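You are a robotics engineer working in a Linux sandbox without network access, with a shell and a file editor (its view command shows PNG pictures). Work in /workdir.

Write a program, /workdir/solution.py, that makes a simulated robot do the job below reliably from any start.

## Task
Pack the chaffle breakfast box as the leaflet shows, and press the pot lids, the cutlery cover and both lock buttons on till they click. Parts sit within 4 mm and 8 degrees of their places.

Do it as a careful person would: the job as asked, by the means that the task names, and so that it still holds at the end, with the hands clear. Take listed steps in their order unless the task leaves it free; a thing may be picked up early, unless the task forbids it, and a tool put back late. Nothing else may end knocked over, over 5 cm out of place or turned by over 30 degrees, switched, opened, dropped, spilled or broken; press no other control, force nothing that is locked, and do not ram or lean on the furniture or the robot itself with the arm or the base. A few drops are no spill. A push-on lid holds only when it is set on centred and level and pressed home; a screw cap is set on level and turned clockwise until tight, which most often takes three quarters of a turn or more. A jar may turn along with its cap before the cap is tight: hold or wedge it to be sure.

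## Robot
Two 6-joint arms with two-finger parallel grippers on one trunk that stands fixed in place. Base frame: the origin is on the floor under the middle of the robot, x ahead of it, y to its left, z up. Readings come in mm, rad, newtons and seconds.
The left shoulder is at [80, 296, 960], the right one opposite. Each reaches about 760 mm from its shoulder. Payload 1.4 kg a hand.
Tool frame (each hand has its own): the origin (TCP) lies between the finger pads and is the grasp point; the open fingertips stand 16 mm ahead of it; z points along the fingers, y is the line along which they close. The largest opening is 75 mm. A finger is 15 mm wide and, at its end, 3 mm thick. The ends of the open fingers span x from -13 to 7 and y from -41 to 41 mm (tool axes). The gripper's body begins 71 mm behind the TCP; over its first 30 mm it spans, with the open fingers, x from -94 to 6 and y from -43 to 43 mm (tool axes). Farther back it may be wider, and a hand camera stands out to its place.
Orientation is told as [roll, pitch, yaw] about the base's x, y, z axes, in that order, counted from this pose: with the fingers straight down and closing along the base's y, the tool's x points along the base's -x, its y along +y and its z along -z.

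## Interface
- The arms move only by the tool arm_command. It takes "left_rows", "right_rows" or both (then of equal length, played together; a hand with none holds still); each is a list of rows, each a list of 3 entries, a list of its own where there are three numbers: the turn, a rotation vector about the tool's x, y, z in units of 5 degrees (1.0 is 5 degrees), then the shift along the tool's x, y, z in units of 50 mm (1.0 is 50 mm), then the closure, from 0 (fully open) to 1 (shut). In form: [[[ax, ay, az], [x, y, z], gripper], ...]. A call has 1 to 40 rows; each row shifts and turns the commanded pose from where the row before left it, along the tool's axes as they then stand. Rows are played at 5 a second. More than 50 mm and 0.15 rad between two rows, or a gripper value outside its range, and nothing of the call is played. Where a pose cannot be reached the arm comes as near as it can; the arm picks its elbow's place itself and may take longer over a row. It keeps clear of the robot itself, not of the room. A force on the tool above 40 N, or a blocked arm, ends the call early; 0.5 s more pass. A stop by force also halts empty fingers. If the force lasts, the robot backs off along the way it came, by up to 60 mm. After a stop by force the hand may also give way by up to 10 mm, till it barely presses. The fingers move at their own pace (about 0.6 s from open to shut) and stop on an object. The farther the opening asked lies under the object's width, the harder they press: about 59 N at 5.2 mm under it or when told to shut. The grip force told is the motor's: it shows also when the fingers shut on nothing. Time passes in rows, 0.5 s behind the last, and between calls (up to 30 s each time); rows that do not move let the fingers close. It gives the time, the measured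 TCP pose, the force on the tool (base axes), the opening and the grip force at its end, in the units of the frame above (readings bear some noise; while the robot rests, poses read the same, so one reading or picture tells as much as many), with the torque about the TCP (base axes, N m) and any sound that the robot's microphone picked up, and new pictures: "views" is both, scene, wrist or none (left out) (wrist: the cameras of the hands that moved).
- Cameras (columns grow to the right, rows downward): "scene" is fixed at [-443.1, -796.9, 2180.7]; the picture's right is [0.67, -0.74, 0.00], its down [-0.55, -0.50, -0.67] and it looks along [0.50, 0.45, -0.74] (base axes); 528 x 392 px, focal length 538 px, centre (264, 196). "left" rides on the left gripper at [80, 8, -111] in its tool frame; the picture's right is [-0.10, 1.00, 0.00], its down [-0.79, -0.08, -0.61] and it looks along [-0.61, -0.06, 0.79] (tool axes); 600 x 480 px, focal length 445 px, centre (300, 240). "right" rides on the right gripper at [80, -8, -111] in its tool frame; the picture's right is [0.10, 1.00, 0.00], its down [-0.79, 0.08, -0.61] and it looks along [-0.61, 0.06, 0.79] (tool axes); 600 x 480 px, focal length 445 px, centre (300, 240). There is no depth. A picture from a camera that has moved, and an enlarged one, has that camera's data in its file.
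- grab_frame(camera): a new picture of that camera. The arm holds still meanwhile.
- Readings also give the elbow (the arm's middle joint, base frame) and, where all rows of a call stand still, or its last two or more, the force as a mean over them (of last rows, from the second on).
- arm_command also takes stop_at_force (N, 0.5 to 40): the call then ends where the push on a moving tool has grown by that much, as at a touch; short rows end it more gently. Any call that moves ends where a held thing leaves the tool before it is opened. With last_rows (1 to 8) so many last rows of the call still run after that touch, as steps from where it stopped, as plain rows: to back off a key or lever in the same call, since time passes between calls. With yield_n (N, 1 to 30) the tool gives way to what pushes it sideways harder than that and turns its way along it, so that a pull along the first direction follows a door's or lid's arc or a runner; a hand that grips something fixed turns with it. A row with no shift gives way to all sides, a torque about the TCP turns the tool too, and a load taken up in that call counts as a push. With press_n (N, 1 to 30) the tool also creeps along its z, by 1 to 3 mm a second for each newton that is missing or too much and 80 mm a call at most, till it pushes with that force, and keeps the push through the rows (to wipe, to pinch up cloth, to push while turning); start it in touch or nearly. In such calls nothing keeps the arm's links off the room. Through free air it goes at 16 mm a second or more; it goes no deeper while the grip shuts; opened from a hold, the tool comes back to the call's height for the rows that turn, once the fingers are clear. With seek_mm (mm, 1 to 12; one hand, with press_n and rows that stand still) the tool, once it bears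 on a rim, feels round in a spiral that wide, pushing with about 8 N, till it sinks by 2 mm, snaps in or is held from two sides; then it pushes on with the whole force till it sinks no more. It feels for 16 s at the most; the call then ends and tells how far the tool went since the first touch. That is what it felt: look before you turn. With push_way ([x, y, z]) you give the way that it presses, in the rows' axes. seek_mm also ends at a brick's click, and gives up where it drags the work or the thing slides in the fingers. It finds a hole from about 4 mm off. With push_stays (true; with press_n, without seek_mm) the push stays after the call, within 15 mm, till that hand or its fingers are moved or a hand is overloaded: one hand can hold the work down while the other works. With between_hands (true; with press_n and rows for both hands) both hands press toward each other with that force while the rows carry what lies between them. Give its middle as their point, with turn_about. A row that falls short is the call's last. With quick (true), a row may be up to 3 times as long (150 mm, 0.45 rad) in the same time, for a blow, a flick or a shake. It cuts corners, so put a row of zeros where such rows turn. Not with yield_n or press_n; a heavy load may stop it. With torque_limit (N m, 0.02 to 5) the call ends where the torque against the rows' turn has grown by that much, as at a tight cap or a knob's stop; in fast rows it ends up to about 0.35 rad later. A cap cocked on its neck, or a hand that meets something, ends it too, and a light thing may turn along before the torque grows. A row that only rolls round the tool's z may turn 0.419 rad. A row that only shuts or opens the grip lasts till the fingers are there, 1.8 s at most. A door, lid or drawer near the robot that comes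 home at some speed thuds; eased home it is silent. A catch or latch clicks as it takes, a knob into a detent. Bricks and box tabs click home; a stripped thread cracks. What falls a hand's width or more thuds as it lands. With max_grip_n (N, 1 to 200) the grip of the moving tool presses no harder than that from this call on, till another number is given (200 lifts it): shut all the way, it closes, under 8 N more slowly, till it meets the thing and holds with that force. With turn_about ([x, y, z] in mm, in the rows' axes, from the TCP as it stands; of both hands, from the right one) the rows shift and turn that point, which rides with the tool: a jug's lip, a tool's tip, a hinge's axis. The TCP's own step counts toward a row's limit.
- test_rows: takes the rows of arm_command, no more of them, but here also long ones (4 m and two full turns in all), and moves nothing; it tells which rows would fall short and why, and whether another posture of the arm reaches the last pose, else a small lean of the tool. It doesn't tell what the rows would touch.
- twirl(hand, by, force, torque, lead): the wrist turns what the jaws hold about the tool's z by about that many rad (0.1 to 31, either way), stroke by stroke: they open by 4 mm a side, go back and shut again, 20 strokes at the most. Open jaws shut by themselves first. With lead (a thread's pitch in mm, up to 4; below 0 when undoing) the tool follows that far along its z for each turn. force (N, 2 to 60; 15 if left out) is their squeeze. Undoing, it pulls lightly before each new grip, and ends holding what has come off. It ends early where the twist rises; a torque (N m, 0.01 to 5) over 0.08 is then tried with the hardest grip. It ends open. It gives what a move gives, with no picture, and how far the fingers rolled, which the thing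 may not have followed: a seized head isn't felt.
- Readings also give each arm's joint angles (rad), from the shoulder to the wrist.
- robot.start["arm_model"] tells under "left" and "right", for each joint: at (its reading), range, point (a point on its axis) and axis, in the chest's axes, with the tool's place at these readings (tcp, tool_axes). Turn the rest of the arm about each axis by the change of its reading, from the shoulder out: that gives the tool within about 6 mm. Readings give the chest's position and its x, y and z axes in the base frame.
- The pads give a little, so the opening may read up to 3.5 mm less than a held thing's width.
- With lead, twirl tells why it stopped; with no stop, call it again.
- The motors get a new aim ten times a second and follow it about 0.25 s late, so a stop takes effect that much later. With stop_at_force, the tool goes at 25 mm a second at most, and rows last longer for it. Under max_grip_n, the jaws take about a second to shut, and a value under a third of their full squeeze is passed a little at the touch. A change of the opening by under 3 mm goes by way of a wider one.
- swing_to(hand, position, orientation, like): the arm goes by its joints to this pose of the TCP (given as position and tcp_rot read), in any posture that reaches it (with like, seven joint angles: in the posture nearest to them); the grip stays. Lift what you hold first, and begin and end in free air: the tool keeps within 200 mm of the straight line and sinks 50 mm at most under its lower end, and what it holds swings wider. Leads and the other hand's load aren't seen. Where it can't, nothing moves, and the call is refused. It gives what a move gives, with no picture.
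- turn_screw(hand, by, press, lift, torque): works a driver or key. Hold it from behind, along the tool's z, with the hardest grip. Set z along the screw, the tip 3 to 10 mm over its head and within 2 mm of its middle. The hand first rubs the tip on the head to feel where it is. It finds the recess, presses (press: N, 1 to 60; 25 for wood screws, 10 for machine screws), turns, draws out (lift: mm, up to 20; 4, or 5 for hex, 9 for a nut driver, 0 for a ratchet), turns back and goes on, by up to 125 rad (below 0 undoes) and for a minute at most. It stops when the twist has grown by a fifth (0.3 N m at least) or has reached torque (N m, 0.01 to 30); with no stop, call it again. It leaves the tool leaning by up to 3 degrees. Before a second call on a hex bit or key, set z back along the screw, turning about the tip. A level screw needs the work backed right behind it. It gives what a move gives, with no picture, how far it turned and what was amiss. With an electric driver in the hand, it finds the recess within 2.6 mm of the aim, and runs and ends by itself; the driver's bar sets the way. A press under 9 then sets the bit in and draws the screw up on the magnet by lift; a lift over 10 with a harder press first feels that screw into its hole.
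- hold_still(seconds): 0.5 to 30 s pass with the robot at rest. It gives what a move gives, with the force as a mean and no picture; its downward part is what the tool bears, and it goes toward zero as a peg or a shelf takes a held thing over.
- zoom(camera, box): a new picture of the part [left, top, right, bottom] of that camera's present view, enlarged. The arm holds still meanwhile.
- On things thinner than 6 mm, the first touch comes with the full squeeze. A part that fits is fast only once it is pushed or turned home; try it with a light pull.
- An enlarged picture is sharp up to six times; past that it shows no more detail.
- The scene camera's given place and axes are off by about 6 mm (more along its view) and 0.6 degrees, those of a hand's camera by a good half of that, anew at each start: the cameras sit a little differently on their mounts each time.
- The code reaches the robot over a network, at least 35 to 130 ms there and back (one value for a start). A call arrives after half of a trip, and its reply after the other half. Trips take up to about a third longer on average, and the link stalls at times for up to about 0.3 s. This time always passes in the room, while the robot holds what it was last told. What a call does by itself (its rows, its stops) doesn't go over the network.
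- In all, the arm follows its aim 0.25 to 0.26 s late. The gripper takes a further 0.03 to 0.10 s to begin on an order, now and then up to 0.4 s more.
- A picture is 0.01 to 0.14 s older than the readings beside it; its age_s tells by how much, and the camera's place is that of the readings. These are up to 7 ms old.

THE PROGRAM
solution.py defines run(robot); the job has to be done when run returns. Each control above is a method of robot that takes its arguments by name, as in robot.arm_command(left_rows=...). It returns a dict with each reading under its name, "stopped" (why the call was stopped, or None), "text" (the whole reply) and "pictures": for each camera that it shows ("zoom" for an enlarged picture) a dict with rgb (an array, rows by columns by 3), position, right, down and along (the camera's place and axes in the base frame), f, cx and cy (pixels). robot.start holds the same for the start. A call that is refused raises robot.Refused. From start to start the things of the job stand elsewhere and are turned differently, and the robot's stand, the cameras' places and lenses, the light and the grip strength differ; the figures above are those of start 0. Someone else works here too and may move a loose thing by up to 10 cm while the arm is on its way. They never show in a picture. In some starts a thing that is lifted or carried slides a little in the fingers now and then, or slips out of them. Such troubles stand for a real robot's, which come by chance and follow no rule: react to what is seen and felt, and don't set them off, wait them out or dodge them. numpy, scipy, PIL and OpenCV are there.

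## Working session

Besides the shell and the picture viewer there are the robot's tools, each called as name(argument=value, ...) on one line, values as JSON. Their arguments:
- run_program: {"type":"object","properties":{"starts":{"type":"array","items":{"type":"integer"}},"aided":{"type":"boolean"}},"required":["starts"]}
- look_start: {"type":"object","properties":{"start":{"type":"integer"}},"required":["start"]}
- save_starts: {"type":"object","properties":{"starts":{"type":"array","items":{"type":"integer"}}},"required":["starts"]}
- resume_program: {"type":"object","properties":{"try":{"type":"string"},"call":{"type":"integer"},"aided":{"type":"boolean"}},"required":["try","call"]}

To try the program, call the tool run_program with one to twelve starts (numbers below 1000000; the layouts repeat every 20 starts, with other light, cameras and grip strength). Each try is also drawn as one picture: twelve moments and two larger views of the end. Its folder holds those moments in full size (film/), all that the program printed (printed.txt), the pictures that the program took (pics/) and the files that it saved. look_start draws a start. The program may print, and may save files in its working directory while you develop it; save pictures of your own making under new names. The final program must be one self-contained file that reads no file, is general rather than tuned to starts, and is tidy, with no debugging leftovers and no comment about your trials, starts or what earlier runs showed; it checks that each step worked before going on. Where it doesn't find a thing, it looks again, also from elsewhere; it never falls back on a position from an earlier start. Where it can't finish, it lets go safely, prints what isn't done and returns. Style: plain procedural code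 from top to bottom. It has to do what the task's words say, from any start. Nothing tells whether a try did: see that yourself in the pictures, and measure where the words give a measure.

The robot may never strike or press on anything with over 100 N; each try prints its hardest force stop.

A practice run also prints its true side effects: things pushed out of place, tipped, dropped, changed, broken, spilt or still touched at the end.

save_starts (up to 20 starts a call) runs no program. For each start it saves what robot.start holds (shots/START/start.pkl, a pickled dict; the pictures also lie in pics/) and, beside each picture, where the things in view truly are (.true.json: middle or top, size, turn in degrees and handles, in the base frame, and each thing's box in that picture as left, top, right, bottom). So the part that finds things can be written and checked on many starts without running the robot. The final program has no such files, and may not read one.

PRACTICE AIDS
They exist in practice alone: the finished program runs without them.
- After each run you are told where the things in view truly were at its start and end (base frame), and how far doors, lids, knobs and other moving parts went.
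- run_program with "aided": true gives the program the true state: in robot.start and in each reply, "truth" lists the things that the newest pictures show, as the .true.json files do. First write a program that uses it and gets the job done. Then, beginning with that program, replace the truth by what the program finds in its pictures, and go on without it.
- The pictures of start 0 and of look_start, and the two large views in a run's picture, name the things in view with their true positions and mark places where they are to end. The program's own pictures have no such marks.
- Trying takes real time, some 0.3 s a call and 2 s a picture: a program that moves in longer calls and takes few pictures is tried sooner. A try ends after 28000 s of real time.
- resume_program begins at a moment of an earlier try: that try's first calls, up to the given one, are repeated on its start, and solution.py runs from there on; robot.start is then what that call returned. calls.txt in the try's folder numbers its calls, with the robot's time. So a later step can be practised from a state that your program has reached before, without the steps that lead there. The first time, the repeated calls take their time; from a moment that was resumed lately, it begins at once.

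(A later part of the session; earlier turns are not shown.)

```bash
cd /workdir && cat src/e_vision.py src/f_looking.py
```

```text
# ---------------------------------------------------------------- seeing

def colour_tables():
    a, b, light = np.meshgrid((np.arange(192) - 96) / 48, (np.arange(192) - 120) / 48, 3 + np.arange(16) / 6, indexing='ij')
    hue, strength = (np.arctan2(-b, a) / DEG + 60) % 360 - 60, np.hypot(a, b)

    def within(v, low, high, soft):
        return np.clip(np.minimum(v - low, high - v) / soft + 0.5, 0, 1)
    return {name: (within(hue, h0, h1, 5) * within(np.log(strength + 0.05), np.log(max(s0 + 0.05, 1e-3)), np.log(s1 + 0.05), 0.2)
                   * within(light, l0, 9, 0.3)).astype(np.float32).ravel() for name, (h0, h1, s0, s1, l0) in COLOURS.items()}


COLOUR_TABLES = colour_tables()


def make_view(hand, picture):
    """A picture with its camera's pose, its colour codes and what of the robot stands in it."""
    arm = ARMS[hand]
    rgb = picture['rgb'].astype(np.float32)
    logs = np.log(cv2.GaussianBlur(rgb, (0, 0), 0.9) + 10)
    a, b, light = logs[..., 0] - logs[..., 1], logs[..., 2] - logs[..., 1], logs @ np.float32([0.33, 0.34, 0.33])
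    cast, chroma = np.array([-0.1, 0.09]), np.stack([a, b], -1)[::4, ::4][abs(light[::4, ::4] - 4.8) < 0.4]
    for _ in range(6):
        table = chroma[norm(chroma - cast) < 0.07]
        cast = table.mean(0) if len(table) > 50 else cast
    if len(table) > 2000 and len(arm['casts']) < 25:
        arm['casts'].append(cast)
    cast = np.median(arm['casts'] or [cast], 0)
    i, j, k = (np.clip(v + 0.5, 0, n - 1).astype(np.int32) for v, n in
               (((a - cast[0]) * 48 + 96, 192), ((b - cast[1]) * 48 + 120, 192), ((light - 3) * 6, 16)))
    view = dict(hand=hand, soft=cv2.GaussianBlur(np.sqrt(rgb + 4) * 512, (0, 0), 0.7).astype(np.int16), codes=(i * 192 + j) * 16 + k,
                f=picture['f'], centre=np.array([picture['cx'], picture['cy']]) - 0.5,
                states={h: (a['q'].copy(), a['slack'].copy(), a['opening']) for h, a in ARMS.items()})
    return pose_view(view)


def spread_at(pose, mm, degrees):
    """The covariance, in the base frame, of shifts and of turns about a pose's origin."""
    return adjoint(pose) @ np.linalg.inv(weights(mm, mm, mm, degrees, degrees, degrees)) @ adjoint(pose).T


def pose_view(view):
    """Sets a view's pose, and the robot in it, by the present calibration."""
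    view['robot'] = []
    for hand, (q, slack, opening) in view['states'].items():
        frames = links(hand, q + error_terms(hand, q, slack) @ ARMS[hand]['errors'][6:30])
        view['robot'] += arm_solids(hand, frames, opening, hand != view['hand'])
        if hand == view['hand']:
            view['pose'] = frames[6] @ mount(hand)
    view['slop'] = spread_at(view['pose'] @ shift(z=150), 0.7, 0.15)
    view['free'] = np.pad(1 - paint(view, view['robot']), 1)
    return view


def take(hand):
    return make_view(hand, read(WORLD['robot'].grab_frame(camera=hand))['pictures'][hand])


def colour_map(view, colour):
    return COLOUR_TABLES[colour][view['codes']]


def lookup(image, u):
    """The values of the pixels nearest to places in an image."""
    rows, columns = image.shape[:2]
    return image[np.clip(u[..., 1] + 0.5, 0, rows - 1).astype(int), np.clip(u[..., 0] + 0.5, 0, columns - 1).astype(int)]


def pixels(view, points):
    """Where points in the camera's frame appear."""
    return points[..., :2] / np.maximum(points[..., 2:], 1) * view['f'] + view['centre']


def paint(view, solids):
    """The mask of the pixels that solids cover."""
    mask = np.zeros(view['codes'].shape, np.uint8)
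    back = inverse(view['pose'])
    for _, corners in solids:
        X = apply(back, corners)
        ahead, behind = X[X[:, 2] >= 20], X[X[:, 2] < 20]
        if len(ahead):
            t = (ahead[:, None, 2:] - 20) / (ahead[:, None, 2:] - behind[:, 2:])
            X = np.vstack([ahead, (ahead[:, None] + t * (behind - ahead[:, None])).reshape(-1, 3)])
            cv2.fillConvexPoly(mask, cv2.convexHull(pixels(view, X).round().astype(np.int32)), 1)
    return mask


def solids_of(parts):
    return [s for p in parts for s in moved(p['pose'], KINDS[p['kind']]['solids'])]


def outline(view, pose, shape, blockers, spacing=5):
    """Visible points of a part's outlines: place on the part, normal in the picture, colour."""
    M = inverse(view['pose']) @ pose
    found = []
    for corners, colour in shape['outlines']:
        X = apply(M, corners)
        if X[:, 2].min() < 15:
            continue
        u = pixels(view, X)
        start = cv2.convexHull(u.astype(np.float32), returnPoints=False)[:, 0]
        end = np.roll(start, -1)
        side = u[end] - u[start]
        length = norm(side) + 1e-9
        done = np.r_[0, np.cumsum(length)]
        s = np.arange(spacing / 2, done[-1], spacing)
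        k = np.searchsorted(done, s) - 1
        t, near, far = (s - done[k]) / length[k], X[start[k], 2], X[end[k], 2]
        t = t * near / (t * near + (1 - t) * far)
        found.append(np.c_[corners[start[k]] + t[:, None] * (corners[end[k]] - corners[start[k]]),
                           side[k, 1] / length[k], -side[k, 0] / length[k],
                           np.full(len(s), list(COLOURS).index(colour) if colour else -1)])
    points = np.vstack(found + [np.zeros((0, 6))])
    X = apply(M, points[:, :3])
    half = np.array(view['codes'].shape[::-1]) / 2
    inside = (abs(pixels(view, X) - half) < half - 5).all(1)
    points, X, eye = points[inside], apply(view['pose'], X[inside]), view['pose'][:3, 3]
    return points[~hidden(X, eye, moved(pose, shape['solids']) + view['robot'] + blockers)]


def linearised(view, pose, points):
    """Where outline points appear, and how they move along their normals when the part moves."""
    M = inverse(view['pose']) @ pose
    X, n = apply(M, points[:, :3]), points[:, 3:5]
    g = (np.c_[n, -(X[:, :2] * n).sum(1) / X[:, 2]] * view['f'] / X[:, 2:]) @ M[:3, :3]
    return pixels(view, X), np.c_[g, np.cross(points[:, :3], g)]


def edges(view, u, points, reach):
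    """The way from each point to the likeliest edge along its normal (px), and its weight."""
    n, t = points[:, 3:5], np.arange(-reach - 3, reach + 4)
    line = (u[:, None] + t[:, None] * n[:, None]).astype(np.float32)
    aside = (1.5 * n[:, None, ::-1] * [-1, 1]).astype(np.float32)
    profile = sum(cv2.remap(view['soft'], line + k * aside, None, cv2.INTER_LINEAR, borderMode=cv2.BORDER_REPLICATE)
                  for k in (-1, 0, 1)) / np.float32(192)
    slope = norm(profile[:, 3:-1] - profile[:, 1:-3]) / 2
    g = slope[:, 1:-1]
    score = np.where((g >= slope[:, :-2]) & (g > slope[:, 2:]), np.minimum(g, 8 + 0.1 * g), 0)
    codes = lookup(view['codes'], line)
    belongs = np.ones(g.shape)
    for index in np.unique(points[points[:, 5] >= 0, 5]):
        these = points[:, 5] == index
        p = COLOUR_TABLES[list(COLOURS)[int(index)]][codes[these]]
        inner = np.max([p[:, :-6], p[:, 1:-5], p[:, 2:-4]], 0)
        belongs[these] = 0.1 + 0.9 * inner * (1 - 0.3 * (p[:, 5:-1] + p[:, 6:]))
    score = score * belongs * np.exp(-(t[3:-3] / reach) ** 2)
    k, i = score.argmax(1), np.arange(len(u))
    before, peak, after = slope[i, k], slope[i, k + 1], slope[i, k + 2]
    way = t[k + 3] + np.clip(0.5 * (before - after) / (before - 2 * peak + after - 1e-9), -0.5, 0.5)
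    return way, np.clip((peak - 1) / 3, 0, 1) * (score[i, k] > 0) * np.minimum(1, 2.5 * belongs[i, k])


def track(shape, pose, views, prior, reaches=(8, 5, 3, 2, 2), blockers=(), centre=None):
    """Fits a part's outlines to the edges in the views. The prior holds it near the centre pose.

    Each view may be off by its own slop. Returns the pose, the information that the pictures give about it,
    the share of the outline that lies on edges, the number of points that were to be seen,
    and for each view by itself its information and its pull on the pose.
    """
    centre = pose if centre is None else centre
    apart = np.zeros((len(views), 6))
    for turn, reach in enumerate(reaches):
        if turn % 3 == 0:
            sets = [outline(view, pose @ screw(v), shape, list(blockers)) for view, v in zip(views, apart)]
        local, found = adjoint(inverse(pose)), []
        for k, (view, points) in enumerate(zip(views, sets)):
            if len(points) > 3:
                u, J = linearised(view, pose @ screw(apart[k]), points)
                found.append((k, J, *edges(view, u, points, reach), local @ view['slop'] @ local.T))
        if not found:
            return pose, np.zeros((6, 6)), 0., 0, []
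        offset, before, step = unscrew(inverse(centre) @ pose), apart.copy(), np.zeros(6)
        for width in (0.7, 0.35, 0.25, 0.25):
            terms, evidence = [], []
            for k, J, way, weight, slop in found:
                w = weight / (1 + ((way - J @ (step + apart[k] - before[k])) / (reach * width)) ** 2) / (0.6 * reach) ** 2
                H = J.T @ (J * w[:, None])
                evidence.append((views[k], H, J.T @ (w * way) + H @ before[k]))
                terms.append(np.linalg.solve(np.eye(6) + H @ slop, np.c_[H, evidence[-1][2]]))
            information, pull = np.sum(terms, 0)[:, :6], np.sum(terms, 0)[:, 6]
            step = np.linalg.solve(information + prior, pull - prior @ offset)
            for (k, *_, slop), term in zip(found, terms):
                apart[k] = slop @ (term[:, 6] - term[:, :6] @ step)
        pose = pose @ screw(step)
    fits = np.concatenate([weight * (abs(way - J @ (step + apart[k] - before[k])) < 1.2) for k, J, way, weight, _ in found])
    return pose, information, fits.mean(), len(fits), [(view, H, pull - H @ step) for view, H, pull in evidence]


COMPASS = np.float32([np.cos(np.arange(20) * np.pi / 10), np.sin(np.arange(20) * np.pi / 10)])


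def overlap(view, maps, shape, poses):
    """How well a part at each pose fills a patch of its colour and ends where that ends."""
    colour, seen = maps
    X = apply(inverse(view['pose']) @ poses, shape['hull'])
    u = pixels(view, X).astype(np.float32)
    each = np.arange(len(u))[:, None]
    corners = u[each, (u @ COMPASS).argmax(1)]
    sides = np.roll(corners, -1, 1) - corners
    length = norm(sides) + 1e-6
    done = np.cumsum(length, 1)
    s = (np.arange(28, dtype=np.float32) + 0.5) / 28 * done[:, -1:]
    k = (done[:, None] < s[..., None]).sum(2)
    along = sides[each, k] / length[each, k, None]
    rim = corners[each, k] + along * (s - done[each, k] + length[each, k])[..., None]
    middle, out = rim.mean(1, keepdims=True), along[..., ::-1] * np.float32([1, -1])
    total = 0.
    for scale, margin, gain in ((0.3, 0, 0.25), (0.65, 0, 0.35), (0.92, 0, 0.4), (1.03, 2.5, -0.35), (1.14, 4, -0.25)):
        p = middle + (rim - middle) * scale + out * margin + 1
        total = total + gain * (lookup(seen, p) * (lookup(colour, p) - (0.3 if gain > 0 else 0))).mean(1)
    return np.where(X[..., 2].min(1) > 30, total, 0)


def hunting_maps(view, shape, blockers=()):
    return np.pad(colour_map(view, shape['colour']), 1), view['free'] * np.pad(1 - paint(view, blockers), 1)


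def hunt(shape, poses, views, maps, spread, rounds=6, keep=12):
    """Improves candidate poses by trial; the columns of spread are the moves that are tried."""
    scores = np.zeros(0)
    for turn in range(rounds + 1):
        scores = sum(overlap(view, m, shape, poses) for view, m in zip(views, maps))
        best = np.argsort(-scores)[:keep]
        if turn == rounds:
            return poses[best], scores[best]
        moves = RANDOM.normal(size=(len(best), 20, spread.shape[1])) @ spread.T * 0.65 ** turn
        moves[:, 0] = 0
        poses = (poses[best, None] @ screw(moves.reshape(-1, 6)).reshape(len(best), 20, 4, 4)).reshape(-1, 4, 4)


def on_plane(view, u, z):
    """The points at height z that pixels show."""
    rays = np.c_[(np.reshape(u, (-1, 2)) - view['centre']) / view['f'], np.ones(np.size(u) // 2)] @ view['pose'][:3, :3].T
    eye = view['pose'][:3, 3]
    return eye + rays * ((z - eye[2]) / np.minimum(rays[:, 2], -0.05))[:, None]


# ---------------------------------------------------------------- calibrating on the box

# An arm's errors: its camera's mount, the four terms of error_terms for each joint, and the place of its base.
ERROR_UNITS = np.r_[np.ones(3), np.full(27, DEG), np.ones(3), DEG, DEG]
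ERROR_MEANS = ERROR_UNITS * np.r_[0, 0, 0, -0.3, 0, 0,
                                  0, 0.2, 0, 0, 0, 0,
                                  0, 0.035, 0.02, 0.33, 0.25, 0,
                                  -0.085, 0, 0, 0, -0.03, -0.05,
                                  0, 0, 0, 0.05, 0.115, 0,
                                  0, 0, -2.9, 0, -0.75]
ERROR_SIGMAS = ERROR_UNITS * np.r_[2.3, 2.3, 4.3, 0.2, 0.15, 0.27,
                                   0.4, 0.15, 0.25, 2.3, 1.1, 2.5,
                                   0.01, 0.01, 0.012, 0.05, 0.25, 0.01,
                                   0.03, 0.012, 0.012, 0.02, 0.015, 0.012,
                                   0.01, 0.03, 0.01, 0.03, 0.035, 0.01,
                                   10, 2, 1.5, 0.23, 0.21]
JOINT_NOISE = np.array([0.05, 0.03, 0.03, 0.03, 0.03, 0.03]) * DEG
SIGHTINGS = []
SPOTS = []


def camera_model(hand, q, slack):
    """The camera's pose, and how it moves (base frame) with the arm's errors and with its joints."""
    terms = error_terms(hand, q, slack)
    frames = links(hand, q + terms @ ARMS[hand]['errors'][6:30])
    camera, screws = frames[6] @ mount(hand), joint_screws(hand, frames)
    return camera, np.c_[adjoint(camera), screws @ terms, adjoint(ARMS[hand]['base'])[:, :5]], screws


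def calibrate(rounds=3):
    """Fits both arms' errors, and the poses of things that stand flat on the table, to all sightings of them."""
    n = len(ERROR_SIGMAS)
    for _ in range(rounds):
        H = np.zeros((2 * n + 6 * len(SPOTS),) * 2)
        g = np.zeros(len(H))
        for k, arm in enumerate(ARMS.values()):
            H[k * n:k * n + n, k * n:k * n + n] = np.diag(ERROR_SIGMAS ** -2)
            g[k * n:k * n + n] = (ERROR_MEANS - arm['errors']) / ERROR_SIGMAS ** 2
        for k, spot in enumerate(SPOTS):
            at, flat = slice(2 * n + 6 * k, 2 * n + 6 * k + 6), weights(300, 300, 0.3, 0.05, 0.05, 90)
            H[at, at] = flat
            g[at] = flat @ unscrew(inverse(spot) @ shift(*spot[:2, 3], TABLE) @ about(2, heading(spot)))
        for hand, q, slack, things in SIGHTINGS:
            camera, by_errors, by_joints = camera_model(hand, q, slack)
            first, J = list(ARMS).index(hand) * n, np.zeros((6 * len(things), len(H)))
            misses, spreads, local = [], [], np.vstack([adjoint(inverse(SPOTS[k])) for k, _, _ in things])
            J[:, first:first + n] = -local @ by_errors
            for i, (k, seen, spread) in enumerate(things):
                J[6 * i:6 * i + 6, 2 * n + 6 * k:2 * n + 6 * k + 6] = np.eye(6)
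                misses.append(unscrew(inverse(SPOTS[k]) @ camera @ seen))
                loose = local[6 * i:6 * i + 6] @ by_joints * JOINT_NOISE
                spreads.append((spread + loose @ loose.T) * (misses[-1] @ np.linalg.solve(spread + loose @ loose.T, misses[-1]) / 20) + spread)
            loose = local @ by_joints * JOINT_NOISE
            WJ = np.linalg.solve(block_diag(*spreads) + loose @ loose.T, J)
            H, g = H + J.T @ WJ, g + WJ.T @ np.concatenate(misses)
        step = np.linalg.solve(H, g)
        for k, (hand, arm) in enumerate(ARMS.items()):
            set_errors(hand, arm['errors'] + step[k * n:k * n + n])
        SPOTS[:] = [spot @ screw(v) for spot, v in zip(SPOTS, step[2 * n:].reshape(-1, 6))]


def note_sightings(view, fits):
    """Keeps for the calibration what single fits in a view gave, by the number of the thing's spot."""
    floor = np.linalg.inv(weights(0.2, 0.2, 0.2, 0.07, 0.07, 0.04))
    things = [(k, inverse(view['pose']) @ pose, 1.5 * np.linalg.inv(information + weights(30, 30, 30, 10, 10, 10)) + floor)
              for k, (pose, information, *_) in fits.items()]
    if things:
        SIGHTINGS.append((view['hand'], *view['states'][view['hand']][:2], things))


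def alone(view):
    """The view as a frame of its own, without the doubt about its pose."""
    return [{**view, 'slop': np.zeros((6, 6))}]


def search_box(view, near=None, blockers=()):
    """Looks for the box in one view whose pose may be some degrees off; returns the best fit."""
    shape, view = KINDS['box'], alone(view)[0]
    maps = hunting_maps(view, shape)
    if near is None:
        rows, columns = np.nonzero(cv2.erode(maps[0] * maps[1], np.ones((9, 9)))[::4, ::4] > 0.5)
        if len(rows) < 30:
            return None
        k = RANDOM.integers(len(rows), size=2500)
        x, y, _ = on_plane(view, np.c_[columns[k], rows[k]] * 4., TABLE + 30).T
        poses = shift(x, y, TABLE) @ about(2, RANDOM.uniform(0, np.pi, len(k)))
    else:
        poses = near @ screw(RANDOM.normal(size=(500, 6)) * [22, 22, 5, 0.02, 0.02, 0.08])
    order = np.argsort(-overlap(view, maps, shape, poses))[:150]
    poses, fits = poses[order], []
    for _ in range(5 if near is None else 2):
        if not len(poses):
            break
        alike = (norm(poses[:, :2, 3] - poses[0, :2, 3]) < 45) & (abs(np.sin(heading(poses) - heading(poses[0]))) < 0.4)
        pose = hunt(shape, poses[alike], [view], [maps], np.diag([12, 12, 8, 0.035, 0.035, 0.08]), keep=8)[0][0]
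        poses = poses[~alike]
        coarse = {**shape, 'outlines': shape['outlines'][:1]}
        pose = track(coarse, pose, [view], weights(30, 30, 15, 3, 3, 8), (18, 14, 10, 8, 6, 4), blockers)[0]
        for flip in (0, np.pi) if near is None else (0,):
            fits.append(track(shape, pose @ about(2, flip), [view], weights(10, 10, 10, 2, 2, 3), (7, 5, 4, 3, 2, 2), blockers))
        if max(fit[2] * (fit[3] > 200) for fit in fits) > 0.65:
            break
    return max(fits, key=lambda fit: fit[2] * min(fit[3], 300))


# ---------------------------------------------------------------- choosing where to look from

FOCAL = 445.


def camera_choices(hand, targets, distances, maps, count=1500):
    """Joint angles from which the hand's camera has one of the targets in the free part of its picture."""
    targets = np.reshape(targets, (-1, 3))
    targets = targets[RANDOM.integers(len(targets), size=count)]
    toward = np.arctan2(targets[:, 1] - 300 * SIDE[hand], targets[:, 0] - 60)
    yaw, lean, roll, column, row, distance = RANDOM.uniform([-1, -0.35, -1.7, 230, 80, distances[0]],
                                                            [1, 0.9, 1.7, 370, 190, distances[1]], (count, 6)).T
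    tools = about(2, toward + yaw) @ about(1, -lean) @ about(2, roll) @ about(1, np.pi)
    spot = apply(mount(hand), unit(np.c_[column - 300, row - 240, np.full(count, FOCAL)]) * distance[:, None])
    tools[:, :3, 3] = targets - (tools[:, :3, :3] @ spot[..., None])[..., 0]
    q = solve_joints(hand, tools)
    q = q[(joint_room(hand, q) > 0.06) & (q[:, 2] > 0.7) & (tools[:, 0, 3] > 190)]
    return q[(headroom(hand, q, maps) > 22) & (body_gap(hand, q) > 5)]


def planned_view(hand, q):
    """The view that the camera would have, without a picture."""
    frames = links(hand, q)
    return dict(hand=hand, pose=frames[6] @ mount(hand), f=FOCAL, centre=np.array([299.5, 239.5]), codes=np.empty((480, 600), bool),
                robot=arm_solids(hand, frames, ARMS[hand]['opening'], False))


def in_sight(hand, q, points):
    """Which points lie in the picture beside the fingers, and the rays to them, for each set of joint angles."""
    view = planned_view(hand, home(hand))
    free = np.pad(cv2.erode(1 - paint(view, view['robot']), np.ones((15, 15)))[8:-8, 8:-8], 8)
    cameras = links(hand, q)[6] @ mount(hand)
    u = np.clip(pixels(view, apply(inverse(cameras), points)), 0, [599, 479]).astype(int)
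    return free[u[..., 1], u[..., 0]] > 0, points - cameras[:, None, :3, 3]


def effort(hand, q):
    return abs(q - true_joints(hand)).max(-1)


def look_from(hand, choices, maps):
    """A picture from the first of the choices that the arm can get to."""
    for q in choices[:6]:
        try:
            travel(hand, q, maps, rest=1)
            return take(hand)
        except Setback:
            pass
    raise Setback(f'the {hand} camera has no place to look from')


def note_box(view, fit, elsewhere):
    if elsewhere:
        SPOTS.append(fit[0])
    note_sightings(view, {len(SPOTS) - 1: fit})
    calibrate()
    WORLD['box']['pose'] = SPOTS[-1]


def find_box():
    """Looks over the table with either hand until the box is seen."""
    maps = relief()
    for y in (-50, -300, 200, -50, -450, 350) * 3:
        hand = 'left' if y + RANDOM.uniform(-150, 150) > 0 else 'right'
        q = camera_choices(hand, (520, y, TABLE), (400, 520), maps)
        around = block(440, 640, y - 200, y + 200, TABLE, TABLE + 60)
        seen, rays = in_sight(hand, q, np.vstack([around, (around + around.mean(0)) / 2]))
        view = look_from(hand, q[np.argsort(-seen.mean(1) + unit(rays)[..., 2].mean(1))], maps)
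        fit = search_box(view)
        if fit and fit[2] > 0.58 and fit[3] > 300:
            return note_box(view, fit, True)
    raise Setback('the box is not to be seen')


def calibrate_arm(hand, wanted=9):
    """Sights the box from postures that differ as much as may be."""
    maps, box, done = relief(), WORLD['box'], [home(hand)]
    for _ in range(2 * wanted):
        if sum(s[0] == hand for s in SIGHTINGS) >= wanted:
            return
        corners = apply(box['pose'], KINDS['box']['hull'])
        q = camera_choices(hand, corners.mean(0), (270, 560), maps, 2500)
        seen, rays = in_sight(hand, q, corners)
        sight = seen.mean(1) * (unit(rays)[..., 2].mean(1) < -0.5)
        q = q[sight >= min(0.85, np.sort(sight)[-20:][0])]
        novelty = norm((q[:, None] - done) * [1.5, 1, 0.7, 1, 1.3, 0.8]).min(1)
        view = look_from(hand, q[np.argsort(0.25 * effort(hand, q) - novelty)], maps)
        done.append(true_joints(hand))
        fit = track(KINDS['box'], box['pose'], alone(view), weights(10, 10, 10, 2, 2, 2), (12, 8, 6, 4, 3, 2, 2))
        if fit[2] < 0.58:
            fit = search_box(view, box['pose'])
        if fit[2] < 0.55:
            fit = search_box(view) or fit
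        if fit[2] > 0.55 and fit[3] > 200:
            note_box(view, fit, norm(fit[0][:3, 3] - box['pose'][:3, 3]) > (15 if sum(s[0] == hand for s in SIGHTINGS) > 3 else 70))


def survey(low, high, times=2):
    """Pictures that show each spot of a stretch of the table so many times."""
    maps, views = relief(), []
    x, y = np.meshgrid(np.arange(low[0], high[0], 30), np.arange(low[1], high[1], 30))
    spots = np.c_[x.ravel(), y.ravel(), np.full(x.size, TABLE + 15)]
    need = np.full(len(spots), float(times))
    for hand in SIDE:
        own = spots[:, 1] * SIDE[hand] > -150
        q = camera_choices(hand, spots[own], (330, 500), maps, 2500) if own.any() else []
        if not len(q):
            continue
        seen, rays = in_sight(hand, q, spots)
        seen = seen * np.clip((620 - norm(rays)) / 120, 0, 1) * np.clip((-unit(rays)[..., 2] - 0.42) / 0.2, 0, 1)
        share = np.where((spots[:, 1] * SIDE[hand] > -40) | (hand == 'right'), 1, 0.1)
        while len(views) < 24:
            gain = np.minimum(seen, need) @ share
            if gain.max() < min(22, 0.12 * len(spots)):
                break
            views.append(look_from(hand, q[np.argsort(-gain / (1 + 0.15 * effort(hand, q)))], maps))
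            alike = norm(q - true_joints(hand))
            need = np.maximum(need - seen[alike.argmin()], 0)
            seen[alike < 0.5] = 0
    return views


def begin(robot):
    """Sets up what is known before anything has been seen, and brings both arms home."""
    for known in (ARMS, WORLD, PARTS, SIGHTINGS, SPOTS):
        known.clear()
    for hand in SIDE:
        ARMS[hand] = dict(slack=np.zeros(6), casts=[], sag=np.zeros(6), closure=0., part=None)
        set_errors(hand, ERROR_MEANS.copy())
    x = ORIGIN[0] + np.arange(MAP_SIZE[0], dtype=np.float32)
    unknown = np.tile(TABLE + np.clip(100 + 2 * (x[:, None] - 620), 100, 300), MAP_SIZE[1])
    WORLD.update(robot=robot, heard=0, box=dict(kind='box', pose=None, hand=None), fixtures=unknown.astype(np.float32))
    PARTS.append(WORLD['box'])
    read(robot.start)
    for hand in SIDE:
        resync(hand)
    for hand in SIDE:
        travel(hand, home(hand))
```

```bash
cd /workdir && cat src/h_grips.py src/i_observing.py
```

```text
# ---------------------------------------------------------------- choosing grips

PAD = np.array([(x, 0, z) for z in np.arange(14, -11, -2.5) for x in np.arange(3, max(-13, 0.92 * z - 19), -2.5)])
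FACE_CENTRE = np.array([100, 70])


def pinch(width, corners, enough, frame=np.eye(4), merit=0.):
    """Two opposite faces of a part, across the y of a frame; enough is the area (mm2) that holds well."""
    face = np.zeros(2 * FACE_CENTRE[::-1], np.float32)
    cv2.fillConvexPoly(face, cv2.convexHull(np.round(corners + FACE_CENTRE).astype(np.int32)), 1)
    return dict(width=width, face=cv2.blur(face, (3, 3)), points=cv2.findNonZero(face)[:, 0] - FACE_CENTRE,
                enough=enough, frame=frame, merit=merit)


def area(x0, x1, z0, z1):
    return block(x0, x1, 0, 0, z0, z1)[:, ::2]


def lying_pinch(height, length, thick):
    """Across the height of a plate that has fallen over."""
    return pinch(height, area(-length / 2, length / 2, -thick / 2, thick / 2), 10 * thick, shift(z=height / 2) @ about(0, np.pi / 2), -1.)


PINCHES = {
    'long divider': [pinch(3, area(-77, 77, 2, 53), 200), lying_pinch(54, 150, 6)],
    'short divider': [pinch(3, area(-50, 50, 2, 53), 200), lying_pinch(54, 96, 6)],
    'chaffle': [pinch(12.8, 43 * np.c_[np.cos(np.linspace(0, np.pi)), np.sin(np.linspace(0, np.pi))], 170), lying_pinch(46.4, 12, 9)],
    'ice pack': [pinch(23, area(-42, 42, 4, 49), 120), lying_pinch(53, 80, 13)],
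    'sausage': [pinch(19.8, area(-36, 36, 8, 12), 50)],
    'syrup pot': [pinch(38.2, area(-2, 2, 1, 37), 70)], 'cheese pot': [pinch(38.2, area(-2, 2, 1, 37), 70)],
    'pot lid': [pinch(45.2, area(-2, 2, 1, 9), 32)], 'button': [pinch(20, area(-2, 2, 1, 12), 42)],
    'fork': [pinch(10.8, area(-65, 18, 2, 8), 50)], 'spoon': [pinch(10.8, area(-65, 18, 2, 8), 50)],
    'cover': [pinch(57.2, area(-78, 78, 1, 11), 90)],
    'lid': [pinch(49.6, area(-75, 75, 5, 16), 100)] + [pinch(2.6, area(-40, 40, 5, 16), 100, shift(y=y), -1.) for y in (-23.5, 23.5)],
    'box': [pinch(2.5, area(-95, 95, 30, 61), 220, shift(y=s * 81.5)) for s in (1, -1)]
    + [pinch(2.5, area(-70, 70, 30, 61), 220, shift(x=s * 109.7) @ about(2, np.pi / 2)) for s in (1, -1)]}
SLANTED = {'long divider': 1., 'short divider': 1., 'chaffle': 1.2, 'ice pack': 1.2, 'sausage': 0.8,
           'lid': 0.3, 'cover': 0.15, 'fork': 0.4, 'spoon': 0.4}
DROPS = {'sausage': 8, 'ice pack': 26, 'fork': 11, 'spoon': 11, 'chaffle': 8}
LEVEL_MERIT = np.array([-np.inf, 0, 1.4, 2.3, 2.8, 3.])
HOVER = 45.


def shape_grips(name, which, tools):
    """Centres tool poses, in the part's frame, between the faces of their pinches and tells how well they hold.

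    A tool may come at a slant; 'grip' is its pose once the part has turned into the fingers.
    """
    count = len(tools)
    out = dict(which=which, tool=tools.copy(), grip=tools.copy(), span=np.zeros(count), width=np.zeros(count), mark=np.zeros(count))
    for k, faces in enumerate(PINCHES[name]):
        these = which == k
        local = inverse(faces['frame']) @ tools[these]
        pads, sign = apply(local, PAD), np.sign(local[:, 1, 1])
        across = local[:, :3, 1] * sign[:, None]
        reaches, areas, middle = [], [], 0
        for s in (1, -1):
            way = (s * faces['width'] / 2 - pads[..., 1]) / across[:, 1:2]
            hits = pads[..., ::2] + way[..., None] * across[:, None, ::2]
            touch = lookup(faces['face'], hits + FACE_CENTRE)
            reaches.append(np.where(touch > 0.3, s * way, -200).max(1, initial=-200))
            areas.append(touch.sum(1) * 6.25)
            middle = middle + (touch * hits[..., 0]).sum(1) / (2 * touch.sum(1) + 1e-6)
        local[:, :3, 3] += across * (reaches[0] - reaches[1])[:, None] / 2
        slant, hold = np.arccos(np.minimum(across[:, 1], 1)), np.minimum(*areas) / faces['enough']
        square = screw(np.c_[0 * across, unit(np.cross(across, [0, 1, 0])) * slant[:, None]]) @ local
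        square[:, :3, 3] = local[:, :3, 3] * [1, 0, 1]
        lever = abs(middle - apply(inverse(faces['frame']), [KINDS[name]['middle']])[0, 0])
        out['tool'][these], out['grip'][these] = faces['frame'] @ local, faces['frame'] @ square
        out['span'][these], out['width'][these] = sum(reaches), faces['width']
        out['mark'][these] = np.where((hold > 0.25) & (slant < SLANTED.get(name, 0) + 0.01),
                                      faces['merit'] + 4 * np.minimum(hold, 1) - lever / 30 - 3 * slant, -np.inf)
    return out


def some_of(table, rows):
    return {key: column[rows] for key, column in table.items()}


def together(*tables):
    return {key: np.concatenate([table[key] for table in tables]) for key in tables[0]}


def best_of(table, count=None):
    order = np.argsort(-table['mark'])
    return some_of(table, order[np.isfinite(table['mark'][order])][:count])


def spots_on(name, which):
    """Poses on the upper faces of pinches."""
    spots = np.zeros((len(which), 4, 4))
    for k, faces in enumerate(PINCHES[name]):
        x, z = faces['points'][RANDOM.integers(len(faces['points']), size=(2, (which == k).sum()))].T
        spots[which == k] = faces['frame'] @ shift(x[:, 0], 0, z.max(1))
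    return spots


def pad_spots(count):
    return shift(*-PAD[RANDOM.integers(len(PAD) // 2, size=count)].T)


def square_grips(name, count):
    """Grips that come square to the faces."""
    which = RANDOM.integers(len(PINCHES[name]), size=count)
    turns = about(1, np.pi + RANDOM.uniform(-1.3, 1.3, count) * RANDOM.choice([0.3, 1], count)) @ about(2, RANDOM.choice([0, np.pi], count))
    return shape_grips(name, which, spots_on(name, which) @ turns @ pad_spots(count))


def slanting_grips(hand, part, count):
    """Grips that come from where the arm can reach."""
    which = RANDOM.integers(len(PINCHES[part['kind']]), size=count)
    toward = np.arctan2(*(centre_of(part) - shoulder(hand))[1::-1])
    yaw, lean, roll = RANDOM.uniform([-1.3, 0, -2.1], [1.3, 1.3, 2.1], (count, 3)).T
    tools = about(2, toward + yaw * RANDOM.choice([0.4, 1], count)) @ about(1, -lean) @ about(2, roll) @ about(1, np.pi)
    spots = part['pose'] @ spots_on(part['kind'], which)
    tools[:, :3, 3] = spots[:, :3, 3]
    tools = tools @ pad_spots(count)
    good = np.flatnonzero(abs((tools[:, :3, 1] * spots[:, :3, 1]).sum(1)) > np.cos(SLANTED[part['kind']]))
    good = good[comfort(hand, tools[good]) > 0][:3000]
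    return shape_grips(part['kind'], which[good], inverse(part['pose']) @ tools[good])


def comfort(hand, tools, q=None):
    """How easily the arm takes tool poses: 1 with room to spare, below 0 where it cannot."""
    q = solve_joints(hand, tools) if q is None else q
    reach = 516 * (np.cos(0.09) - np.cos((np.nan_to_num(q[..., 2]) - 0.24) / 2))
    return np.minimum(np.minimum(joint_room(hand, q) / 0.15, reach / 20), 1)


def rate(hand, tools, openings, worth, maps, lift):
    """Marks for tool poses at which to take or leave a part, coming from and going to a height above."""
    shape = tools.shape[:-2]
    tools, openings, worth = tools.reshape(-1, 4, 4), np.broadcast_to(openings, shape).ravel(), np.broadcast_to(worth, shape).ravel()
    marks, worth = np.full(len(tools), -np.inf), worth - np.arccos(np.clip(-tools[:, 2, 2], -1, 1)) ** 2
    some = np.flatnonzero(np.isfinite(worth) & (tools[:, 2, 2] < -0.25))
    for height in (lift, 0):
        q = solve_joints(hand, shift(z=height) @ tools[some])
        ease = comfort(hand, None, q)
        worth[some] += ease
        some, q = some[ease > 0.1], q[ease > 0.1]
    marks[some] = worth[some] + LEVEL_MERIT[clearance(tools[some], openings[some], maps)] - 0.12 * abs(q - true_joints(hand))[:, 5]
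    cramped = np.isfinite(marks[some]) & (norm((tools[some, :3, 3] - shoulder(hand))[:, :2]) < 370)
    marks[some[cramped][body_gap(hand, q[cramped]) < 0]] = -np.inf
    return marks.reshape(shape)


def spin_of(name, numbers):
    """Turns about a part's spin axis, chosen by numbers from 0 to 1."""
    shape = KINDS[name]
    angles = {2: 2 * np.pi * numbers, 0: 0.7 * (2 * numbers - 1) * abs(2 * numbers - 1), None: 0 * numbers}[shape['spin']]
    return shift(*shape['middle']) @ about(shape['spin'] or 0, angles) @ shift(*-shape['middle'])


def taking(part, maps):
    """The task of picking a part up. A way of doing it: the spin of the grip about the part, and the opening."""
    name = part['kind']

    def tools_for(grips, ways):
        return (part['pose'] @ spin_of(name, ways[:, 0]) @ grips['tool'][:, None],
                np.minimum(grips['span'][:, None] + 7 + 22 * ways[:, 1].clip(0, 1), FULL_OPENING))

    def judge(hand, grips, ways):
        tools, openings = tools_for(grips, ways)
        tipping = abs((part['pose'] @ (grips['tool'] - grips['grip']))[:, 2, 1:2])
        return rate(hand, tools, openings, -(6 if 'divider' in name else 2) * tipping - openings / 60, maps, HOVER)
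    return dict(key='take', judge=judge, tools=tools_for, size=2, count=4 if KINDS[name]['spin'] is None else 40)


def seating(part, seat, maps):
    """The task of setting a part into its seat. A way of doing it: its spin, its end for end, the height to let go from."""
    name, lift = part['kind'], max(25., TABLE + RIM + 14 - seat[2, 3])

    def drop_for(ways):
        return DROPS.get(name, 0) * (1.3 * ways[:, 2] - 0.3).clip(0, 1)

    def poses_for(ways):
        return seat @ about(2, np.pi * (ways[:, 1] > 0.5) * KINDS[name]['flip']) @ spin_of(name, ways[:, 0])

    def judge(hand, grips, ways):
        tools = shift(z=drop_for(ways)) @ poses_for(ways) @ grips['grip'][:, None]
        return rate(hand, tools, grips['width'][:, None] + (-2 if name in ('fork', 'spoon') else 4), -0.15 * drop_for(ways), maps, lift)
    return dict(key='leave', judge=judge, drop=drop_for, poses=poses_for, size=3, lift=lift,
                count=40 if KINDS[name]['spin'] is not None else 12 if name in DROPS else 4)


def parking(part, maps, hands, reserved=()):
    """The task of standing a part on a free spot within reach of one of the hands. A way of doing it: turn and place."""
    shape, here = KINDS[part['kind']], centre_of(part)[:2]
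    taken = np.where(WORLD['table'], maps[0], 2 * TABLE)
    stamp(taken, reserved)
    room = cv2.distanceTransform((taken < TABLE + 2).astype(np.uint8), cv2.DIST_L2, 3)
    spots = np.argwhere(room[::5, ::5] > 16 + shape['size'][1] / 2) * 5 + ORIGIN
    spots = spots[np.argsort(np.min([np.maximum(norm(spots - shoulder(h)[:2]), 480) for h in hands], 0) + norm(spots - here) / 5)[:2500]]

    def poses_for(ways):
        x, y = spots[(ways[:, 1] % 1 * len(spots)).astype(int)].T
        return shift(x, y, TABLE) @ about(2, 2 * np.pi * ways[:, 0])

    def judge(hand, grips, ways):
        poses = poses_for(ways)
        free = room[cells(apply(poses, shape['cloud']))].min(1)
        far = np.min([norm(poses[:, :2, 3] - shoulder(h)[:2]) for h in hands], 0)
        worth = np.where(free > 14, np.minimum(free, 35) / 12 - 3, -np.inf) - np.maximum(far - 480, 0) / 30 - norm(poses[:, :2, 3] - here) / 400
        return rate(hand, poses @ grips['grip'][:, None], grips['width'][:, None] + 10, worth, maps, HOVER)
    return dict(key='leave', judge=judge, drop=lambda ways: 0 * ways[:, 0], poses=poses_for, size=2, lift=HOVER, count=240)


def with_task(hand, grips, task, known=None, more=1):
    """The grips that serve for a task as well, each with its best way of doing it; known ways are varied."""
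    count = task['count'] * more
    ways = (RANDOM.permuted(np.indices((count, task['size']))[0], axis=0) + RANDOM.random((count, task['size']))) / count
    if known is not None:
        varied = known[RANDOM.integers(len(known), size=count // 3)]
        ways = np.vstack([known[:2], varied + RANDOM.normal(size=varied.shape) * RANDOM.choice([0.015, 0.1], varied.shape), ways[:count // 4 + 1]])
    marks = task['judge'](hand, grips, ways)
    return best_of({**grips, 'mark': grips['mark'] + marks.max(1), task['key']: ways[marks.argmax(1)]})


def improved(hand, name, grips, tasks, rounds=3):
    """Of the grips and of variations of the best, those that serve for all the tasks, the best first."""
    grips = best_of(grips)
    for task in tasks:
        grips = with_task(hand, grips, task)
    for turn in range(rounds if len(grips['mark']) else 0):
        parents = some_of(grips, (RANDOM.random(200) ** 2 * min(len(grips['mark']), 16)).astype(int))
        slanting = abs(parents['tool'] - parents['grip']).max((1, 2)) > 0.005
        moves = RANDOM.normal(size=(200, 6)) * [5, 0, 3, 0.1, 0.16, 0.1] * RANDOM.choice([0.25, 1], (200, 1)) * 0.8 ** turn
        moves[~slanting, 3::2] = 0
        children = best_of(shape_grips(name, parents['which'], parents['tool'] @ screw(moves)))
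        for task in tasks:
            children = with_task(hand, children, task, grips[task['key']][:8])
        grips = best_of(together(grips, children))
    return grips


def top_mark(grips):
    return grips['mark'].max(initial=-np.inf)


def picks(hand, part, maps):
    """The ways for a hand to pick a part up, the best first."""
    name, task = part['kind'], taking(part, maps)
    grips = improved(hand, name, square_grips(name, 300 if KINDS[name]['spin'] is not None else 1500), [task])
    if name in SLANTED and top_mark(grips) < 7:
        grips = best_of(together(grips, improved(hand, name, slanting_grips(hand, part, 60000), [task], rounds=8)))
    return grips


def leavings(hand, name, task):
    """The grips with which a hand can set a part down, the best first."""
    return improved(hand, name, square_grips(name, 20000 // max(task['count'], 25)), [task], rounds=2)


# ---------------------------------------------------------------- passing a part from hand to hand

HAND_BALLS = np.array([(x, s * y, z, r, s) for s in (1, -1) for x, y, z, r in
                       ((-2, 1, 10, 7), (-7, 2, -1, 11), (-13, 4, -17, 18), (-12, 8, -42, 19), (-40, 8, -48, 22))]
                      + [(x, y, -82, 42, 0) for x in (-22, -66) for y in (-31, 31)]
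                      + [(-44, 0, -130, 36, 0), (-44, 0, -175, 40, 0), (86, 0, -120, 27, 0), (35, 0, -120, 22, 0)], float)
APPROACH = 50.


def hand_balls(tools, openings):
    return apply(tools, HAND_BALLS[:, :3] + np.multiply.outer(openings, HAND_BALLS[:, 4:] * [0, 0.5, 0]))


def varied(grips, count):
    """The best grips, leaving out those that are much like a better one."""
    keys = np.c_[grips['which'], grips['grip'][:, :3, 3] / 7, grips['grip'][:, :3, 2] / 0.25, grips['grip'][:, :3, 1]].round()
    return some_of(grips, np.sort(np.unique(keys, axis=0, return_index=True)[1])[:count])


def plan_handover(hand, name, given, taken, maps):
    """The best pair of grips for giving and for taking a part, with the part's pose in the air; None if there is none."""
    given, taken, other, shape = varied(given, 40), varied(taken, 90), OTHER[hand], KINDS[name]
    turns = shape['alike'][::9 if shape['spin'] is not None else 1]
    taken = together(*[{**taken, 'grip': turn @ taken['grip']} for turn in turns])
    radii, giver, gaps = HAND_BALLS[:, 3], hand_balls(given['grip'], given['width']).astype(np.float32), np.inf
    for back in (0, 25):
        taker = hand_balls(taken['grip'] @ shift(z=-back), taken['width'] + 18).astype(np.float32)
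        gaps = np.minimum(gaps, [(norm(taker[:, :, None] - balls) - radii[:, None] - radii).min((1, 2)) for balls in giver])
        body = (norm(taker[:, 10:, None] - shape['cloud']) - radii[10:, None]).min((1, 2))
        gaps = np.where(body > 0, gaps, -1)
    marks = np.where(gaps > 3, given['mark'][:, None] + taken['mark'] + np.minimum(gaps, 12) / 6, -np.inf)
    for _ in range(12):
        i, j = np.unravel_index(marks.argmax(), marks.shape)
        if not np.isfinite(marks[i, j]):
            break
        poses = shift(*RANDOM.uniform([300, -130, TABLE + 110], [480, 130, TABLE + 240], (5000, 3)).T)
        poses[:, :3, :3] = Rotation.from_quat(RANDOM.normal(size=(5000, 4))).as_matrix()
        ease = np.ones(len(poses))
        for h, tool in ((hand, given['grip'][i]), (other, taken['grip'][j]), (other, taken['grip'][j] @ shift(z=-APPROACH))):
            ease = np.minimum(ease, comfort(h, poses @ tool))
            poses, ease = poses[ease > 0.5], ease[ease > 0.5]
        q, other_q = solve_joints(hand, poses @ given['grip'][i]), solve_joints(other, poses @ taken['grip'][j])
        a, b = balls(hand, q), balls(other, other_q)
        apart = norm(a[:, :, None] - b[:, None]) - ARM_BALLS[:, 4:] - ARM_BALLS[:, 4]
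        room = np.min([apart[:, :9].min((1, 2)), apart[:, :, :9].min((1, 2)), body_gap(hand, q) + 10, body_gap(other, other_q) + 10,
                       headroom(hand, q, maps), headroom(other, other_q, maps), above(poses, shape['cloud'], maps[-1])], 0)
        if (room > 20).any():
            worth = np.where(room > 20, ease + np.minimum(room, 50) / 50 - (poses[:, 2, 3] - TABLE) / 150, -np.inf)
            return dict(given=some_of(given, [i]), taken=some_of(taken, [j]), pose=poses[worth.argmax()], mark=marks[i, j])
        marks -= 0.3 * np.outer(given['grip'][:, :3, 2] @ given['grip'][i, :3, 2] > 0.95, taken['grip'][:, :3, 2] @ taken['grip'][j, :3, 2] > 0.95)
        marks[i, j] = -np.inf
    return None


# ---------------------------------------------------------------- close looks

def follow(part, pose):
    """Gives a part a new pose; what sits on it goes along."""
    for rider in PARTS:
        if rider.get('on') is part:
            follow(rider, pose @ inverse(part['pose']) @ rider['pose'])
    part['pose'] = pose


def update_held():
    for hand, arm in ARMS.items():
        if arm['part']:
            arm['part']['pose'] = tool_pose(hand) @ arm['part']['grasp']


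def around(part, distance=200):
    """The solids of the other parts that may hide it."""
    return solids_of(near(centre_of(part), [p for p in PARTS if p is not part and p['pose'] is not None], distance))


def resting(part, mm=2., degrees=2., loose=0.4):
    """The prior for a part that stands on something; loose is how far its height and lean may differ."""
    return prior_at(part['pose'], KINDS[part['kind']]['middle'], np.eye(4), mm, mm, loose, loose / 2, loose / 2, degrees)


def gripped(part, mm=1.5, degrees=1.5):
    """The prior for a part between the fingers."""
    return prior_at(part['pose'], inverse(part['grasp'])[:3, 3], tool_pose(part['hand']), mm, 0.8, mm, 1.2, degrees, 1.2)


def fit_part(part, views, prior, reaches=(10, 7, 5, 3, 2, 2), start=None):
    return track(KINDS[part['kind']], part['pose'] if start is None else start, views, prior, reaches, around(part), part['pose'])


def observe(views, things):
    """Corrects the poses of parts, each given with its prior, by what the hands see from where they stand.

    Returns for each hand what leads from its computed pose to its true one, and for each part
    the share of its outline that was found (1 where too little of it is in sight to tell).
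    """
    update_held()
    n, hands, supports = 6 * len(things), list(SIDE), []
    H = block_diag(*[prior for _, prior in things], *[np.linalg.inv(spread_at(tool_pose(h), 0.8, 0.2)) for h in hands])
    g, floor = np.zeros(n + 12), np.linalg.inv(weights(0.15, 0.15, 0.15, 0.1, 0.1, 0.1))
    for k, (part, prior) in enumerate(things):
        pose, _, support, count, evidence = fit_part(part, views, prior)
        supports.append(support if count > 25 else 1.)
        local, offset = adjoint(inverse(part['pose'])), unscrew(inverse(part['pose']) @ pose)
        for view, information, pull in evidence if support > 0.35 else ():
            J = np.zeros((6, n + 12))
            J[:, 6 * k:6 * k + 6] = np.eye(6)
            for h, sign in ((part['hand'], 1), (view['hand'], -1)):
                if h:
                    J[:, n + 6 * hands.index(h):][:, :6] += sign * local
            term = np.linalg.solve(np.eye(6) + information @ floor, np.c_[information, pull + information @ offset])
            H, g = H + J.T @ term[:, :6] @ J, g + J.T @ term[:, 6]
    steps = np.linalg.solve(H, g).reshape(-1, 6)
    for (part, _), pose in zip(things, [part['pose'] @ screw(step) for (part, _), step in zip(things, steps)]):
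        follow(part, pose)
        if part['hand']:
            part['grasp'] = inverse(tool_pose(part['hand'])) @ pose
    tools = {h: tool_pose(h) for h in hands}
    return {h: tools[h] @ screw(adjoint(inverse(tools[h])) @ step) @ inverse(tools[h]) for h, step in zip(hands, steps[-2:])}, supports


def still_held(part, views):
    """Whether a part is seen between the fingers; finds it there if it has slid or turned."""
    update_held()
    shape, tool, middle = KINDS[part['kind']], tool_pose(part['hand']), inverse(part['grasp'])[:3, 3]
    maps = [hunting_maps(view, shape) for view in views]

    def mark(fit):
        return fit[2] + np.mean([overlap(view, m, shape, fit[0][None])[0] for view, m in zip(views, maps)])
    fits = [fit_part(part, views, gripped(part)), fit_part(part, views, gripped(part, 6, 12), (16, 12, 8, 5, 3, 2, 2))]
    if max(fit[2] for fit in fits) < 0.62:
        moves = RANDOM.normal(size=(900, 6)) * [9, 0.5, 9, 0.02, 0.35, 0.02] * RANDOM.choice([0.4, 1], (900, 1))
        spread = adjoint(inverse(part['grasp'])) * [4, 0.5, 4, 0.02, 0.1, 0.02]
        start = hunt(shape, tool @ screw(moves) @ part['grasp'], views, maps, spread)[0][0]
        fits.append(fit_part(part, views, prior_at(part['pose'], middle, tool, 20, 1.5, 20, 3, 40, 3), start=start))
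    marks = [mark(fit) - 0.04 * k for k, fit in enumerate(fits)]
    best = fits[int(np.argmax(marks))]
    if best is not fits[0] and max(marks) > 0.5:
        part['grasp'] = inverse(tool) @ best[0]
    return max(marks) > 0.5


def watch(hand, points, busy, hiding):
    """A picture of points from beside the other arm, which takes the given joint angles meanwhile; none if it cannot be had."""
    maps, other, middle = relief(), OTHER[hand], points.mean(0)
    q = np.vstack([true_joints(hand), camera_choices(hand, middle, (200, 450), maps)])
    for angles in busy:
        q = q[arm_gap(hand, q, angles) > 22]
    if not len(q):
        return []
    seen, rays = in_sight(hand, q, points)
    across = norm(np.cross(unit(rays.mean(1)), unit(middle - (tool_pose(other) @ mount(other))[:3, 3])))
    marks = across - norm(rays.mean(1)) / 400 - 0.15 * effort(hand, q) + 0.2 * (effort(hand, q) == 0)
    some = np.argsort(-marks - 3 * seen.mean(1) + RANDOM.normal(size=len(q)) * 0.3 * (effort(hand, q) > 0))[:60]
    solids = hiding + arm_solids(other, links(other, true_joints(other)), ARMS[other]['opening'])
    shown = [(seen[k] & ~hidden(points, points[0] - rays[k, 0], solids)).mean() for k in some]
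    q = q[some[np.argsort(-marks[some] - 3 * np.array(shown))]]
    if effort(hand, q[0]) == 0:
        return [take(hand)]
    try:
        return [look_from(hand, q, maps)]
    except Setback:
        return []


def table_corners():
    return [f(np.argwhere(WORLD['table']), 0) + ORIGIN for f in (np.min, np.max)]


def look_for(part):
    """Finds a part that is not where it was: first nearby, then all over the table."""
    whole = table_corners()
    stretches = [whole, whole]
    if part['pose'] is not None:
        stretches.insert(0, tuple(np.clip(centre_of(part)[:2] + d, *whole) for d in (-140, 140)))
    part['pose'] = None
    for low, high in stretches:
        found = find(part['kind'], survey(low, high, 3 if low is not whole[0] else 2), low - 40, high + 40)
        if found:
            part['pose'] = found[0]
            return
    raise Setback(f'the {part["kind"]} is not to be seen')
```

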